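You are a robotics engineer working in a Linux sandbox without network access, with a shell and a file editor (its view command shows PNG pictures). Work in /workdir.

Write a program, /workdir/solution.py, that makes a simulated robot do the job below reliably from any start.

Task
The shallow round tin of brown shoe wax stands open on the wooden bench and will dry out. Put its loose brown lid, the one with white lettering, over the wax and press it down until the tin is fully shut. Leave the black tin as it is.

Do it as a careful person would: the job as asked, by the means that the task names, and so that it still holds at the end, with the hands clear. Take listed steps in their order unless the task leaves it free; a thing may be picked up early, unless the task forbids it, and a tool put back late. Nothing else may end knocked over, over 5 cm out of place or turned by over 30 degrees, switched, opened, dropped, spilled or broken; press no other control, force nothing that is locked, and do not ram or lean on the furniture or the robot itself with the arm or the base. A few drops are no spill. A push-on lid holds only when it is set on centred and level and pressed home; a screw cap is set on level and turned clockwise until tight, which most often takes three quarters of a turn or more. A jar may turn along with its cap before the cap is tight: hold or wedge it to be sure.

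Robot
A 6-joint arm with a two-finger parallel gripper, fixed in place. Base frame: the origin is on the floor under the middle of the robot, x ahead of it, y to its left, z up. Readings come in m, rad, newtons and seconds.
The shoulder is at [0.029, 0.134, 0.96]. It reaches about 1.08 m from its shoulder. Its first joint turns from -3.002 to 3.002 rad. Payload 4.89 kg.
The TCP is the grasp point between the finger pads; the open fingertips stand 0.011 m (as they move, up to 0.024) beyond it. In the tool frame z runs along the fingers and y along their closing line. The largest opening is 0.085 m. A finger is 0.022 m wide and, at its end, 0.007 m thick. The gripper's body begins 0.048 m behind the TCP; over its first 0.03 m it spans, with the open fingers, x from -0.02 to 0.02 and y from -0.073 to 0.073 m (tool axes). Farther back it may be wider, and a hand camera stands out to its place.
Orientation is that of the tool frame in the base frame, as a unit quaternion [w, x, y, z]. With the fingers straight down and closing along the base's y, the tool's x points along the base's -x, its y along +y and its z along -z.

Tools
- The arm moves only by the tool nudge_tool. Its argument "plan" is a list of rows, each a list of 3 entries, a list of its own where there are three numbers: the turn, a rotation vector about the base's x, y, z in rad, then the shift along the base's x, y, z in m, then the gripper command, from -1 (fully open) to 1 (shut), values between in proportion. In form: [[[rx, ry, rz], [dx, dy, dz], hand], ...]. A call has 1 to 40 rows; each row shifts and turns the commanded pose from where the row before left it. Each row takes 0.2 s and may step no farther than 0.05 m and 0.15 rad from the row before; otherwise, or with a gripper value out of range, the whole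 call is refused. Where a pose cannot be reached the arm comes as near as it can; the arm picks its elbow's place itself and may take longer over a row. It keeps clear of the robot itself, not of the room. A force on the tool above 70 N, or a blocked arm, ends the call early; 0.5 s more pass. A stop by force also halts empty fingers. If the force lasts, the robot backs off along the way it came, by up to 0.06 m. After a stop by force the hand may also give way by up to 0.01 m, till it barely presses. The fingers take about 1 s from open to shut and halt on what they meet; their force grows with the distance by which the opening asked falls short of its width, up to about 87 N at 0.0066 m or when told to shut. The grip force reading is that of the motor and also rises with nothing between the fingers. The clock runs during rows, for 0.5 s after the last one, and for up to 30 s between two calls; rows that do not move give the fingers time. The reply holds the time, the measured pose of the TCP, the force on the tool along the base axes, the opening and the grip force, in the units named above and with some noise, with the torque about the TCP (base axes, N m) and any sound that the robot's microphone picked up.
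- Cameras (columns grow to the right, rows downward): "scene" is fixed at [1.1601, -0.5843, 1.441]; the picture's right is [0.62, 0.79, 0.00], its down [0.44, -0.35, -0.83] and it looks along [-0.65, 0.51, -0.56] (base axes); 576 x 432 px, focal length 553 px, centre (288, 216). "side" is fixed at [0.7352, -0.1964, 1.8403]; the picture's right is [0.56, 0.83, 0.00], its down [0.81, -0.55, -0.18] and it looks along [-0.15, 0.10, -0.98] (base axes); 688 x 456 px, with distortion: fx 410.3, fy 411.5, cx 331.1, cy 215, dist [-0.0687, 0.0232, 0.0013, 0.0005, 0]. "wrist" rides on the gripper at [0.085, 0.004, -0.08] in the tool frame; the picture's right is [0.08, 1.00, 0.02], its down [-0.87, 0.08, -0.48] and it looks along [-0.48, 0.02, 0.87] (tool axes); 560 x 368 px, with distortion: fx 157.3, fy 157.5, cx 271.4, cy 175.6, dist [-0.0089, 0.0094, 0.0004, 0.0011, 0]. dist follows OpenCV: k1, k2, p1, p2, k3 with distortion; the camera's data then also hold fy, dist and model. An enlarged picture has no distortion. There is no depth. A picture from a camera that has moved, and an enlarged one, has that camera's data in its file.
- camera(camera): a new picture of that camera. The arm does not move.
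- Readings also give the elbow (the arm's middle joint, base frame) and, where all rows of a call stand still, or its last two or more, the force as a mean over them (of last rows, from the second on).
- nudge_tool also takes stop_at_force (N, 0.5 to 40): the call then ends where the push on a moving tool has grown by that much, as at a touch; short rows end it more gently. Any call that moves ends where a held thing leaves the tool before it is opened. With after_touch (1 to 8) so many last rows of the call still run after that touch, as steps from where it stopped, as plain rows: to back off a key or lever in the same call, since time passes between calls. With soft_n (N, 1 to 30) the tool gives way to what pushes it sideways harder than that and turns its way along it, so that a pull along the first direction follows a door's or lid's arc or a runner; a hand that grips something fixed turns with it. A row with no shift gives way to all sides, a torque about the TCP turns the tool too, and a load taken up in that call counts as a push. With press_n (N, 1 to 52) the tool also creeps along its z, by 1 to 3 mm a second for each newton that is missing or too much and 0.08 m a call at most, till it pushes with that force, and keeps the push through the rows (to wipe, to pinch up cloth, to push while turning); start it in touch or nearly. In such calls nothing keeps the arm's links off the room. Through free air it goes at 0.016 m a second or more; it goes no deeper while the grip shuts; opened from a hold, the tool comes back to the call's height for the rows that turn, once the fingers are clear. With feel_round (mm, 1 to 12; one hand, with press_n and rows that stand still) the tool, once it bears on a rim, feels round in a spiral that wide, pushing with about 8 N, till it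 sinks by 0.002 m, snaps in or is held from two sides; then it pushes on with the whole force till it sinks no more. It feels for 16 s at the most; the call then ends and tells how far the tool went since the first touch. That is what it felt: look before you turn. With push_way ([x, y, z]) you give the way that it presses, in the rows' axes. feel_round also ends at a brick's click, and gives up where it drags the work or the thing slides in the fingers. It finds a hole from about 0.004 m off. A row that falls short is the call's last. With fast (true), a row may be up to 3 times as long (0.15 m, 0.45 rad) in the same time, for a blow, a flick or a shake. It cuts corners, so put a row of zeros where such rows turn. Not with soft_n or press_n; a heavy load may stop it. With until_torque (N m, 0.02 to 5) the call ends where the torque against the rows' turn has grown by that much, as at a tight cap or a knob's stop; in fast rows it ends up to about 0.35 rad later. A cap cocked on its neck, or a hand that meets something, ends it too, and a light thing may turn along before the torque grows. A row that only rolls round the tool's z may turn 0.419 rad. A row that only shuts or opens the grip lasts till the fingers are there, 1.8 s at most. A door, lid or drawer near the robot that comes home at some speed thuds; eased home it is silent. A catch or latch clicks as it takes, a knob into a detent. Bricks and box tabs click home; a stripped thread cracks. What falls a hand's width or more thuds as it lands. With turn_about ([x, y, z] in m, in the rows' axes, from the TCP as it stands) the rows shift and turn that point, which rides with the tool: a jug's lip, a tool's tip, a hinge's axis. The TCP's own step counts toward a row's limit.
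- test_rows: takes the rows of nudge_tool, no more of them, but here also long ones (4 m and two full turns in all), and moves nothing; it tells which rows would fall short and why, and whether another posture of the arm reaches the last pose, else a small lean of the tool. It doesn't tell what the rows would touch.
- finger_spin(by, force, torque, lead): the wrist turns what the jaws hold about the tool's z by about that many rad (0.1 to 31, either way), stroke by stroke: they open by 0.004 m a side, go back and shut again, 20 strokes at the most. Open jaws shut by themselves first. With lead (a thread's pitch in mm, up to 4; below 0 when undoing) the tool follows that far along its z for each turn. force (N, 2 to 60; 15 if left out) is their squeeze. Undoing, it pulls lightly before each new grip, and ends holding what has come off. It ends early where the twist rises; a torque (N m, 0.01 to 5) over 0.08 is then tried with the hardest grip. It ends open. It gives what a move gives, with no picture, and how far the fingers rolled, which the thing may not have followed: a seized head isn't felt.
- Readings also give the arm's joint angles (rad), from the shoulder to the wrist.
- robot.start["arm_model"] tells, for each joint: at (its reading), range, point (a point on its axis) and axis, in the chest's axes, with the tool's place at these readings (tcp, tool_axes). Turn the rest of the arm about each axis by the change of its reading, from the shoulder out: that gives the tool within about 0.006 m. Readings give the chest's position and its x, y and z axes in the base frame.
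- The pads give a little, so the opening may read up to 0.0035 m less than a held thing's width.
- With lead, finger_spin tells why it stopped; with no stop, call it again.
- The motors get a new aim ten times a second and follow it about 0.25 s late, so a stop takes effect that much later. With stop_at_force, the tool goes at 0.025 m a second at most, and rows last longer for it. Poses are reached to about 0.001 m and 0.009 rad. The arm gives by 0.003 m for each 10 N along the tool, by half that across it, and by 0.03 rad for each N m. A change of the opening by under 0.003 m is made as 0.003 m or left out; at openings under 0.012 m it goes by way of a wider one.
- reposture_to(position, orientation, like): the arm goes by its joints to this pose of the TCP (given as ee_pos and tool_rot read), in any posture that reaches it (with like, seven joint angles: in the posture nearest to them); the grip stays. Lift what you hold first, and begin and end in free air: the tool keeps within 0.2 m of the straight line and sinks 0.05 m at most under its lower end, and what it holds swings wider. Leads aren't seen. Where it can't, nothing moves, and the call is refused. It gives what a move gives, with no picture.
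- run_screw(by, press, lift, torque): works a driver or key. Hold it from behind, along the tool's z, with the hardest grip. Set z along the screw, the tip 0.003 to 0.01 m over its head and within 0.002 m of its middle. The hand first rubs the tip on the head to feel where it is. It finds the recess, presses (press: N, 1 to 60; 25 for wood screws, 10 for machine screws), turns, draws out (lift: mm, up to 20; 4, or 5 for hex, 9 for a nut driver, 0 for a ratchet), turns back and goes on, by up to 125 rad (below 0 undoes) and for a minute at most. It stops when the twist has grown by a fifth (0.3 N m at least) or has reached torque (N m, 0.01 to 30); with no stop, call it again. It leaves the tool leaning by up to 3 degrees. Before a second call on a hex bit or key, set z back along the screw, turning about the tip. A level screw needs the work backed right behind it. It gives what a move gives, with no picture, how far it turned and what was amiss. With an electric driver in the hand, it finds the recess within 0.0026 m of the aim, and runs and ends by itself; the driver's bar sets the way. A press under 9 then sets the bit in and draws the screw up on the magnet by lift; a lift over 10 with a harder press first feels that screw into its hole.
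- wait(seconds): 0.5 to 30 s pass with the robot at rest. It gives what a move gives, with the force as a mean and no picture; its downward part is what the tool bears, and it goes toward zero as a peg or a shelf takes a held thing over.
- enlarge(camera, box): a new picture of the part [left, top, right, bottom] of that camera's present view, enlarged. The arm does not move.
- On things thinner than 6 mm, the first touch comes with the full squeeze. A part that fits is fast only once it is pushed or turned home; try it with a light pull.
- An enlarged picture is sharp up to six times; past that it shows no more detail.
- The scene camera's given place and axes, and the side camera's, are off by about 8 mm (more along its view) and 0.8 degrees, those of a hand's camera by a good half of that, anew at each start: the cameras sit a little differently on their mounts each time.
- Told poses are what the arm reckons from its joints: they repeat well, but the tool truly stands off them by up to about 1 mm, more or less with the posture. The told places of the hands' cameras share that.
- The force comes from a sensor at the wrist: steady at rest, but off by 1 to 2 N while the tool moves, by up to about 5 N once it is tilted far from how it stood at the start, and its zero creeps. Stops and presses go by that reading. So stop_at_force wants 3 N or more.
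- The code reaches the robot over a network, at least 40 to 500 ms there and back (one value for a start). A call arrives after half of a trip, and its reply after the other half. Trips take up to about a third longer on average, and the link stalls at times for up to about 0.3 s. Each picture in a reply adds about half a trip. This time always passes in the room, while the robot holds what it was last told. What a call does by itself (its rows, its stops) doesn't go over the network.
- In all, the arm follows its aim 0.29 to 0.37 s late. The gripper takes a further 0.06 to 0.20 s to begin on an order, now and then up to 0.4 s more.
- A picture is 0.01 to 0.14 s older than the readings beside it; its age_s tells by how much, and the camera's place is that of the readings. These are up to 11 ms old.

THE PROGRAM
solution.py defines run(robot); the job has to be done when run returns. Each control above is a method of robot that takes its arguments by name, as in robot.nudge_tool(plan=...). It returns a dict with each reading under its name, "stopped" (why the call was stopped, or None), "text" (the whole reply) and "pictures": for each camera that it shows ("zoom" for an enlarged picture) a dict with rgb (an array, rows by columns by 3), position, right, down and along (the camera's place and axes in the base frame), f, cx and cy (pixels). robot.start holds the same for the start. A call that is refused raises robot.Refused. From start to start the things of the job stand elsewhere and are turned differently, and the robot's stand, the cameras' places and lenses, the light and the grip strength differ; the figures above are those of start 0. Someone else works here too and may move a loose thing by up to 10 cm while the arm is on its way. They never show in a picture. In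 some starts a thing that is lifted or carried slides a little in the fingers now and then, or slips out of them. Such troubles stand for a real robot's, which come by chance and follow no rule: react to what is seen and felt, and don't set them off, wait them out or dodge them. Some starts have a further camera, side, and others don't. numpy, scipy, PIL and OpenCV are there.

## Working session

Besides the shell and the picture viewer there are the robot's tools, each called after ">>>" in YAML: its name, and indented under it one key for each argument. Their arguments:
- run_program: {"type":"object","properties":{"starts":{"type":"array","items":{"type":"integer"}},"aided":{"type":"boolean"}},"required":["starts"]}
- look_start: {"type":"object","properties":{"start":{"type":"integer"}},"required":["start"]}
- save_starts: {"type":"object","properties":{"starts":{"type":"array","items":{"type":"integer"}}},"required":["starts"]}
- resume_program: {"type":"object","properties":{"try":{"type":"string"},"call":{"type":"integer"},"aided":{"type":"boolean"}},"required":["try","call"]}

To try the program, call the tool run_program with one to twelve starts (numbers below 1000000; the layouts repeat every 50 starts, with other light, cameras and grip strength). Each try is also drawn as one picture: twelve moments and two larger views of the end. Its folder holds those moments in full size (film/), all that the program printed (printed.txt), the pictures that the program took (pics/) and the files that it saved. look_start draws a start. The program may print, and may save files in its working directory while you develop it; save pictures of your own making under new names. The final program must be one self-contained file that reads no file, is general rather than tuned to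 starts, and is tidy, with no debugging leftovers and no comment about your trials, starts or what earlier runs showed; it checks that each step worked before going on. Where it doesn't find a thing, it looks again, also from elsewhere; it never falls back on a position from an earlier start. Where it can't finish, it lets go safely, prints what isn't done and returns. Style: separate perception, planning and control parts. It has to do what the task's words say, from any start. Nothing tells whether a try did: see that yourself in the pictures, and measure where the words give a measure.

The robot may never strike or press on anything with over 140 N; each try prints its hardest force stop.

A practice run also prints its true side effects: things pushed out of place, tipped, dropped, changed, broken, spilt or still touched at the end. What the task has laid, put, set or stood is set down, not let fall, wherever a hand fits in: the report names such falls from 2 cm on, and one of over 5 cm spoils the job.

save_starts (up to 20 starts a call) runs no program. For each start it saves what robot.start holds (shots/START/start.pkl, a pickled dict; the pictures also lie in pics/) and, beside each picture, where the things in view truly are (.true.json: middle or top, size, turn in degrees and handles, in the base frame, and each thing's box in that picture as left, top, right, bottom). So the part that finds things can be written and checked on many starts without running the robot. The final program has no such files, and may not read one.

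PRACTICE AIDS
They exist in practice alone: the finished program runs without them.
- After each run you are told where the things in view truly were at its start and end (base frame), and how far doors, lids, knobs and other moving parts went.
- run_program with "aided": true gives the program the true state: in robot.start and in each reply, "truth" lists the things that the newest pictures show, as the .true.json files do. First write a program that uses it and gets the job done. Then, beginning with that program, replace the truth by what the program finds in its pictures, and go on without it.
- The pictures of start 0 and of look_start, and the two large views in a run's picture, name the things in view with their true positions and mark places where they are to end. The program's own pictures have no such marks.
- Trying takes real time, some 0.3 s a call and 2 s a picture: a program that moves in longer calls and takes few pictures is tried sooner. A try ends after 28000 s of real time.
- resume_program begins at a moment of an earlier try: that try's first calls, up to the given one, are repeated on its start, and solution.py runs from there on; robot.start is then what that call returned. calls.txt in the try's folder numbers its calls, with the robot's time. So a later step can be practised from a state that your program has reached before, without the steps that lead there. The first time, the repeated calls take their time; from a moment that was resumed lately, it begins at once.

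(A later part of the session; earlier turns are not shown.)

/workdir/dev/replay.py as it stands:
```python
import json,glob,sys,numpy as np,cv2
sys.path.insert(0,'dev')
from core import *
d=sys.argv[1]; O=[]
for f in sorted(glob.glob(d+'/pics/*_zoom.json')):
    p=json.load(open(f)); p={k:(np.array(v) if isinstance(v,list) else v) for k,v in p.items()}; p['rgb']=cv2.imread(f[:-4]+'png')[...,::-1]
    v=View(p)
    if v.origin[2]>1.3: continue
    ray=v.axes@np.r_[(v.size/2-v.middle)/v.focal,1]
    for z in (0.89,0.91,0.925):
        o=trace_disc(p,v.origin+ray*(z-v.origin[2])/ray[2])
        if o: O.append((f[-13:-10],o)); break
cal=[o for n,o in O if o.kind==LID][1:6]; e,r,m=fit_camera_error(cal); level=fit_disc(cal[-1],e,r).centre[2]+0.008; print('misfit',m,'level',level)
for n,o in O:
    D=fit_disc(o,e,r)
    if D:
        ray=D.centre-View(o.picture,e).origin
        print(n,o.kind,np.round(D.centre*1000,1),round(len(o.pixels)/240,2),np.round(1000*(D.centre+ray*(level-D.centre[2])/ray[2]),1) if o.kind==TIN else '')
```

>>> run_program:
  starts: [7100,12302,23404,34506,45607,56708,67809,78910,89011,90112,123417,654319]

```text
start 7100: the program ran to its end; ended at 81 s after 68 calls; force stops 0; side effects: none; picture: runs/064_start7100/film.png
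truly, at the start (base frame, m): shoe wax tin middle [0.829, -0.195, 0.886], turned 52.0 degrees
truly, at the end (base frame, m): shoe wax tin middle [0.83, -0.194, 0.886], turned 51.0 degrees; wax tin lid middle [0.83, -0.194, 0.898], turned -81.0 degrees; wax tin lid middle [0.875, -0.066, 0.898], turned -96.0 degrees; shoe wax tin middle [0.875, -0.066, 0.886], turned -96.0 degrees; tea towel middle [1.137, -0.054, 0.879], its own corners [[1.032, 0.148, 0.884], [0.999, -0.205, 0.882], [1.225, -0.244, 0.882], [1.259, 0.109, 0.879]], 100% lying open; checked napkin middle [1.13, -0.421, 0.878], its own corners [[1.007, -0.285, 0.878], [0.994, -0.545, 0.879], [1.254, -0.557, 0.878], [1.266, -0.298, 0.878]], 100% lying open
The brown tin is shut.

start 12302: the program ran to its end; ended at 93 s after 71 calls; force stops 0; side effects: none; picture: runs/064_start12302/film.png
truly, at the start (base frame, m): shoe wax tin middle [0.898, -0.099, 0.894], turned 171.0 degrees
truly, at the end (base frame, m): shoe wax tin middle [0.898, -0.099, 0.894], turned 171.0 degrees; wax tin lid middle [0.898, -0.099, 0.906], turned 12.0 degrees; wax tin lid middle [0.826, 0.125, 0.906], turned -88.0 degrees; shoe wax tin middle [0.826, 0.125, 0.894], turned -88.0 degrees; tea towel middle [1.089, 0.034, 0.887], its own corners [[0.958, 0.22, 0.892], [0.972, -0.134, 0.89], [1.202, -0.143, 0.89], [1.189, 0.212, 0.887]], 100% lying open; checked napkin middle [1.132, -0.331, 0.886], its own corners [[0.991, -0.212, 0.886], [1.013, -0.471, 0.887], [1.272, -0.449, 0.886], [1.25, -0.19, 0.886]], 100% lying open; powder scoop middle [0.969, 0.316, 0.898], turned -115.0 degrees
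The brown tin is shut.

start 23404: the program ran to its end; ended at 80 s after 72 calls; force stops 0; side effects: none; picture: runs/064_start23404/film.png
truly, at the start (base frame, m): shoe wax tin middle [0.95, -0.342, 0.896], turned -147.0 degrees
truly, at the end (base frame, m): shoe wax tin middle [0.95, -0.343, 0.896], turned -147.0 degrees; wax tin lid middle [0.95, -0.343, 0.908], turned -64.0 degrees; wax tin lid middle [0.871, -0.224, 0.908], turned -86.0 degrees; shoe wax tin middle [0.871, -0.224, 0.896], turned -86.0 degrees; checked napkin middle [1.165, -0.281, 0.888], its own corners [[1.021, -0.167, 0.888], [1.052, -0.425, 0.889], [1.31, -0.394, 0.888], [1.279, -0.136, 0.888]], 100% lying open; flannel middle [1.145, -0.615, 0.891], its own corners [[1.046, -0.511, 0.891], [1.039, -0.708, 0.891], [1.238, -0.715, 0.892], [1.244, -0.518, 0.891]], 100% lying open; dosing cup middle [1.292, -0.504, 0.919], turned -132.0 degrees
The brown tin is shut.

start 34506: the program ran to its end; ended at 86 s after 68 calls; force stops 0; side effects: none; picture: runs/064_start34506/film.png
truly, at the start (base frame, m): shoe wax tin middle [0.935, -0.115, 0.897], turned 83.0 degrees
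truly, at the end (base frame, m): shoe wax tin middle [0.935, -0.114, 0.897], turned 83.0 degrees; wax tin lid middle [0.935, -0.114, 0.91], turned -60.0 degrees; wax tin lid middle [0.904, 0.045, 0.91], turned -89.0 degrees; shoe wax tin middle [0.904, 0.045, 0.897], turned -89.0 degrees; tea towel middle [1.164, 0.013, 0.891], its own corners [[1.037, 0.202, 0.895], [1.043, -0.152, 0.893], [1.272, -0.166, 0.893], [1.268, 0.188, 0.89]], 100% lying open; checked napkin middle [1.197, -0.353, 0.89], its own corners [[1.06, -0.231, 0.89], [1.075, -0.49, 0.89], [1.335, -0.474, 0.89], [1.319, -0.215, 0.89]], 100% lying open; clothes peg jaw middle [1.321, -0.004, 0.9], turned to -0.0 degrees (shut 0.0, open 19.0); clothes peg middle [1.331, -0.001, 0.901], turned -88.0 degrees
truly, parts that move: clothes peg jaw turns from 0 (shut) to 19 (open) degrees: -0 at the start, -0 to -0 on the way, -0 at the end; clothes peg jaw turns from 0 (shut) to 19 (open) degrees: -0 at the start, -0 to -0 on the way, -0 at the end; clothes peg jaw turns from 0 (shut) to 19 (open) degrees: -0 at the start, -0 to -0 on the way, -0 at the end; clothes peg jaw turns from 0 (shut) to 19 (open) degrees: -0 at the start, -0 to -0 on the way, -0 at the end; clothes peg jaw turns from 0 (shut) to 19 (open) degrees: -0 at the start, -0 to -0 on the way, -0 at the end
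The brown tin is shut.

start 45607: the program ran to its end; ended at 85 s after 70 calls; force stops 0; side effects: none; picture: runs/064_start45607/film.png
truly, at the start (base frame, m): shoe wax tin middle [0.908, -0.445, 0.879], turned 152.0 degrees
truly, at the end (base frame, m): shoe wax tin middle [0.908, -0.444, 0.879], turned 152.0 degrees; wax tin lid middle [0.908, -0.444, 0.891], turned -95.0 degrees; wax tin lid middle [0.895, -0.244, 0.891], turned -95.0 degrees; shoe wax tin middle [0.895, -0.244, 0.879], turned -95.0 degrees; checked napkin middle [1.168, -0.445, 0.871], its own corners [[1.043, -0.31, 0.871], [1.033, -0.569, 0.871], [1.292, -0.58, 0.871], [1.302, -0.32, 0.871]], 100% lying open; flannel middle [1.095, -0.772, 0.874], its own corners [[1.013, -0.653, 0.874], [0.976, -0.847, 0.874], [1.171, -0.885, 0.875], [1.208, -0.692, 0.874]], 100% lying open
The brown tin is shut.

start 56708: the program ran to its end; ended at 95 s after 72 calls; force stops 0; side effects: none; picture: runs/064_start56708/film.png
truly, at the start (base frame, m): shoe wax tin middle [0.843, 0.088, 0.897], turned -38.0 degrees
truly, at the end (base frame, m): shoe wax tin middle [0.843, 0.087, 0.897], turned -38.0 degrees; wax tin lid middle [0.843, 0.087, 0.909], turned -62.0 degrees; wax tin lid middle [0.893, 0.193, 0.909], turned -87.0 degrees; shoe wax tin middle [0.893, 0.193, 0.897], turned -87.0 degrees; tea towel middle [1.157, 0.124, 0.89], its own corners [[1.023, 0.307, 0.894], [1.044, -0.046, 0.892], [1.273, -0.051, 0.892], [1.254, 0.303, 0.89]], 100% lying open; powder scoop middle [1.006, 0.401, 0.9], turned -121.0 degrees; washing powder tub middle [1.137, 0.399, 0.939], turned -94.0 degrees
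The brown tin is shut.

start 67809: the program ran to its end; ended at 91 s after 69 calls; force stops 0; side effects: none; picture: runs/064_start67809/film.png
truly, at the start (base frame, m): shoe wax tin middle [0.761, -0.336, 0.896], turned 24.0 degrees
truly, at the end (base frame, m): shoe wax tin middle [0.761, -0.337, 0.896], turned 24.0 degrees; wax tin lid middle [0.761, -0.337, 0.908], turned -80.0 degrees; wax tin lid middle [0.817, -0.177, 0.908], turned -91.0 degrees; shoe wax tin middle [0.817, -0.177, 0.896], turned -91.0 degrees; checked napkin middle [1.102, -0.404, 0.889], its own corners [[0.968, -0.279, 0.889], [0.976, -0.538, 0.889], [1.236, -0.53, 0.889], [1.228, -0.27, 0.889]], 100% lying open
The brown tin is shut.

start 78910: the program ran to its end; ended at 86 s after 67 calls; force stops 0; side effects: none; picture: runs/064_start78910/film.png
truly, at the start (base frame, m): shoe wax tin middle [0.871, -0.252, 0.894], turned 83.0 degrees
truly, at the end (base frame, m): shoe wax tin middle [0.871, -0.251, 0.894], turned 83.0 degrees; wax tin lid middle [0.871, -0.251, 0.906], turned -75.0 degrees; wax tin lid middle [0.899, -0.128, 0.906], turned -86.0 degrees; shoe wax tin middle [0.899, -0.128, 0.894], turned -86.0 degrees; checked napkin middle [1.199, -0.248, 0.886], its own corners [[1.053, -0.136, 0.886], [1.087, -0.394, 0.886], [1.344, -0.36, 0.886], [1.311, -0.102, 0.886]], 100% lying open
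The brown tin is shut.

start 89011: the program ran to its end; ended at 98 s after 74 calls; force stops 0; side effects: none; picture: runs/064_start89011/film.png
truly, at the start (base frame, m): shoe wax tin middle [0.997, -0.097, 0.884], turned -88.0 degrees; wax tin lid middle [0.92, 0.059, 0.896], turned -93.0 degrees; shoe wax tin middle [0.92, 0.059, 0.884], turned -93.0 degrees
truly, at the end (base frame, m): shoe wax tin middle [0.997, -0.097, 0.884], turned -88.0 degrees; wax tin lid middle [0.997, -0.097, 0.896], turned -78.0 degrees; wax tin lid middle [0.92, 0.059, 0.896], turned -93.0 degrees; shoe wax tin middle [0.92, 0.059, 0.884], turned -93.0 degrees; tea towel middle [1.175, -0.036, 0.877], its own corners [[1.061, 0.16, 0.882], [1.044, -0.193, 0.88], [1.272, -0.222, 0.88], [1.29, 0.132, 0.877]], 100% lying open; powder scoop middle [1.053, 0.238, 0.888], turned -51.0 degrees; clothes peg jaw middle [1.327, -0.142, 0.887], turned to -0.0 degrees (shut 0.0, open 19.0); clothes peg jaw middle [1.331, -0.063, 0.887], turned to -0.0 degrees (shut 0.0, open 19.0); clothes peg middle [1.336, -0.14, 0.887], turned -92.0 degrees; clothes peg middle [1.341, -0.061, 0.887], turned -92.0 degrees; checked napkin middle [1.185, -0.403, 0.876], its own corners [[1.056, -0.273, 0.876], [1.055, -0.533, 0.877], [1.315, -0.534, 0.876], [1.316, -0.274, 0.876]], 100% lying open; clothes peg middle [1.352, -0.141, 0.887], turned 89.0 degrees; clothes peg middle [1.336, 0.018, 0.887], turned 87.0 degrees; clothes peg jaw middle [1.356, -0.064, 0.887], turned to -0.0 degrees (shut 0.0, open 19.0); clothes peg jaw middle [1.361, -0.139, 0.887], turned to -0.0 degrees (shut 0.0, open 19.0); clothes peg jaw middle [1.345, 0.02, 0.887], turned to -0.0 degrees (shut 0.0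, open 19.0)
truly, parts that move: clothes peg jaw turns from 0 (shut) to 19 (open) degrees: -0 at the start, -0 to -0 on the way, -0 at the end; clothes peg jaw turns from 0 (shut) to 19 (open) degrees: -0 at the start, -0 to -0 on the way, -0 at the end; clothes peg jaw turns from 0 (shut) to 19 (open) degrees: -0 at the start, -0 to -0 on the way, -0 at the end; clothes peg jaw turns from 0 (shut) to 19 (open) degrees: -0 at the start, -0 to -0 on the way, -0 at the end; clothes peg jaw turns from 0 (shut) to 19 (open) degrees: -0 at the start, -0 to -0 on the way, -0 at the end
The brown tin is shut.

start 90112: the program ran to its end; ended at 81 s after 67 calls; force stops 0; side effects: none; picture: runs/064_start90112/film.png
truly, at the start (base frame, m): shoe wax tin middle [0.804, -0.24, 0.888], turned -5.0 degrees
truly, at the end (base frame, m): shoe wax tin middle [0.804, -0.239, 0.888], turned -5.0 degrees; wax tin lid middle [0.804, -0.239, 0.9], turned -55.0 degrees; wax tin lid middle [0.9, -0.045, 0.9], turned -95.0 degrees; shoe wax tin middle [0.9, -0.045, 0.888], turned -95.0 degrees; checked napkin middle [1.16, -0.4, 0.88], its own corners [[1.034, -0.265, 0.88], [1.025, -0.525, 0.88], [1.285, -0.534, 0.88], [1.294, -0.275, 0.88]], 100% lying open; tea towel middle [1.162, -0.032, 0.881], its own corners [[1.054, 0.168, 0.886], [1.025, -0.185, 0.884], [1.252, -0.222, 0.884], [1.282, 0.132, 0.881]], 100% lying open
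The brown tin is shut.

start 123417: the program ran to its end; ended at 108 s after 71 calls; force stops 0; side effects: none; picture: runs/064_start123417/film.png
truly, at the start (base frame, m): shoe wax tin middle [0.864, -0.281, 0.878], turned -97.0 degrees; wax tin lid middle [0.75, -0.424, 0.874], turned -109.0 degrees
truly, at the end (base frame, m): shoe wax tin middle [0.865, -0.28, 0.878], turned -97.0 degrees; wax tin lid middle [0.865, -0.28, 0.891], turned -96.0 degrees; wax tin lid middle [0.844, -0.1, 0.891], turned -95.0 degrees; shoe wax tin middle [0.844, -0.1, 0.878], turned -95.0 degrees; checked napkin middle [1.101, -0.463, 0.871], its own corners [[0.977, -0.328, 0.871], [0.965, -0.588, 0.871], [1.225, -0.599, 0.871], [1.236, -0.339, 0.871]], 100% lying open; tea towel middle [1.106, -0.096, 0.871], its own corners [[0.999, 0.105, 0.876], [0.968, -0.247, 0.874], [1.195, -0.286, 0.874], [1.227, 0.067, 0.871]], 100% lying open; clothes peg middle [1.263, -0.206, 0.882], turned -95.0 degrees; clothes peg middle [1.278, -0.208, 0.882], turned 86.0 degrees
truly, parts that move: clothes peg jaw turns from 0 (shut) to 19 (open) degrees: -0 at the start, -0 to -0 on the way, -0 at the end
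The brown tin is shut.

start 654319: the program ran to its end; ended at 94 s after 71 calls; force stops 0; side effects: none; picture: runs/064_start654319/film.png
truly, at the start (base frame, m): shoe wax tin middle [0.759, -0.214, 0.887], turned -56.0 degrees; wax tin lid middle [0.835, -0.105, 0.899], turned -90.0 degrees; shoe wax tin middle [0.835, -0.105, 0.887], turned -90.0 degrees
truly, at the end (base frame, m): shoe wax tin middle [0.758, -0.214, 0.887], turned -56.0 degrees; wax tin lid middle [0.758, -0.214, 0.899], turned -79.0 degrees; wax tin lid middle [0.835, -0.105, 0.899], turned -90.0 degrees; shoe wax tin middle [0.835, -0.105, 0.887], turned -90.0 degrees; checked napkin middle [1.125, -0.326, 0.879], its own corners [[0.988, -0.202, 0.879], [1.002, -0.462, 0.88], [1.262, -0.449, 0.879], [1.248, -0.189, 0.879]], 100% lying open; tea towel middle [1.095, 0.041, 0.88], its own corners [[0.97, 0.231, 0.885], [0.972, -0.123, 0.883], [1.202, -0.14, 0.883], [1.2, 0.215, 0.88]], 100% lying open
The brown tin is shut.
```

```bash
cd /workdir && cmp solution.py dev/final_v11.py && cmp solution.py runs/064_start7100/solution.py && echo same; ls -d runs/06[234]* | xargs -P 6 -I{} sh -c 'python3 dev/replay.py {} 2>&1 | python3 -c "
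import sys,re
z=[float(re.findall(r\"-?\d+\.?\d*\",l.split(\"[\")[1].split(\"]\")[0])[2]) for l in sys.stdin if \" lid [\" in l]
s=\"\".join(\"b\" if v-z[0]<5 else \"T\" if v-z[0]<21 else \"H\" for v in z)
print(\"{}\"[14:],re.sub(r\"(.)\\1+\",r\"\\1\",s),end=\"; \")"'; echo; cat runs/06[234]*/printed.txt | sort | uniq -c; grep -n '#' solution.py | cut -c1-130 | grep -v -- '-----'
```

```text
same
515 bHT; 503 bHT; 522 bHT; 505 bHT; 514 bHT; 524 bHT; 528 bHT; 527 bHT; 536 bHT; 548 bHT; 549 bHT; 572 bHT; 516 bHT; 513 bHT; 520 bHT; 518 bHT; 521 bHT; 531 bHT; 534 bHT; 530 bHT; 539 bHT; 537 bHT; 541 bHT; 12302 bHT; 543 bHT; 123417 bHT; 34506 bHT; 23404 bHT; 56708 bHT; 45607 bHT; 67809 bHT; 654319 bHT; 7100 bHT; 90112 bHT; 78910 bHT; 89011 bHT; 
     36 The brown tin is shut.
19:# Nominal sizes of the things (m).
24:USUAL_BENCH_HEIGHT = 0.9  # only the plane in which the search begins
26:CENTRED = 0.0015  # m between the middles of lid and tin
27:LEVEL = 0.09  # rad
29:# The gripper (m); the tips' lengths count from the TCP.
59:# Perception
62:BLACK_LEVEL = 15  # added to colours before their logarithm is taken, against grain in the dark
235:    # Glare may pale the face; where the edge is plain all round, its inner side tells the colour.
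362:# Planning
366:SPINS = np.arange(0.0, 5.65, 0.14)  # turns of the hand that the wrist allows
367:FINGER_ROOM = 0.052  # wanted from a finger's outer corners to the middle of a neighbouring tin
369:# Places in the tool frame at which things are viewed. Only a slanting view tells which way a disc tilts.
374:# Calibration views: the hand's spin, its least lean, and the lid's place in the tool frame.
538:# Control
543:TURN_TOLERANCE = 0.05  # rad
544:SIDEWAYS_GIVE = 0.00015  # m of the arm for each N
545:CARRY_HEIGHT = 0.03  # of the lid's underside over the bench: just above a shut tin
546:HOVER_GAP = 0.007  # from here the lid goes down in small steps, lest the arm sway and shove the tin
547:SQUEEZE = 0.01  # by which the opening asked falls short of the lid's width
549:LIGHT_PUSH, FIRM_PUSH, HARDEST_PUSH = 3.0, 20.0, 54.0  # N
550:LEAST_SINKING = 0.0006  # m by which a loose lid goes down when it snaps home
551:WIDEST_GAP = 0.0009  # m that may be measured between the wax and a lid that is home
563:        self.strain = np.zeros(3)  # how far the commanded pose was shifted under load
678:        self.lay_at = None  # where the lid last lay on the bench
679:        self.taken_at = None  # the pose of the grasp while the fingers are closed on the lid
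680:        self.in_hand = None  # the middle of the held lid's top, in the tool frame
682:        self.shut_below = np.inf  # the height that the lid's top must be under to count as home
733:    # Looking
816:    # Handling the lid
917:            arm.step(0.001 * UP, rows=2)  # till it barely presses
```

View /workdir/runs/064_start89011/film.png

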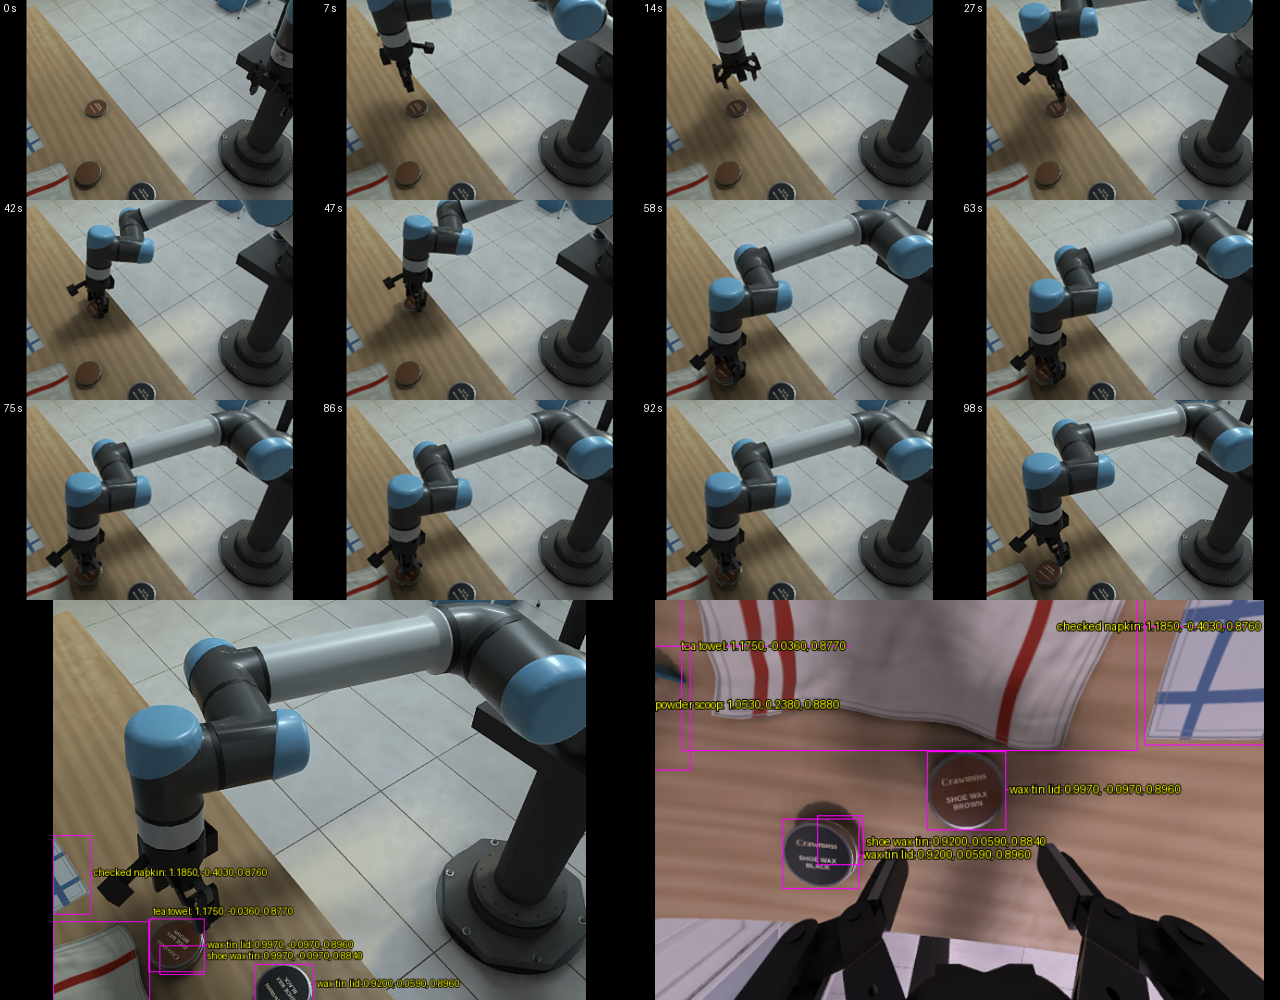

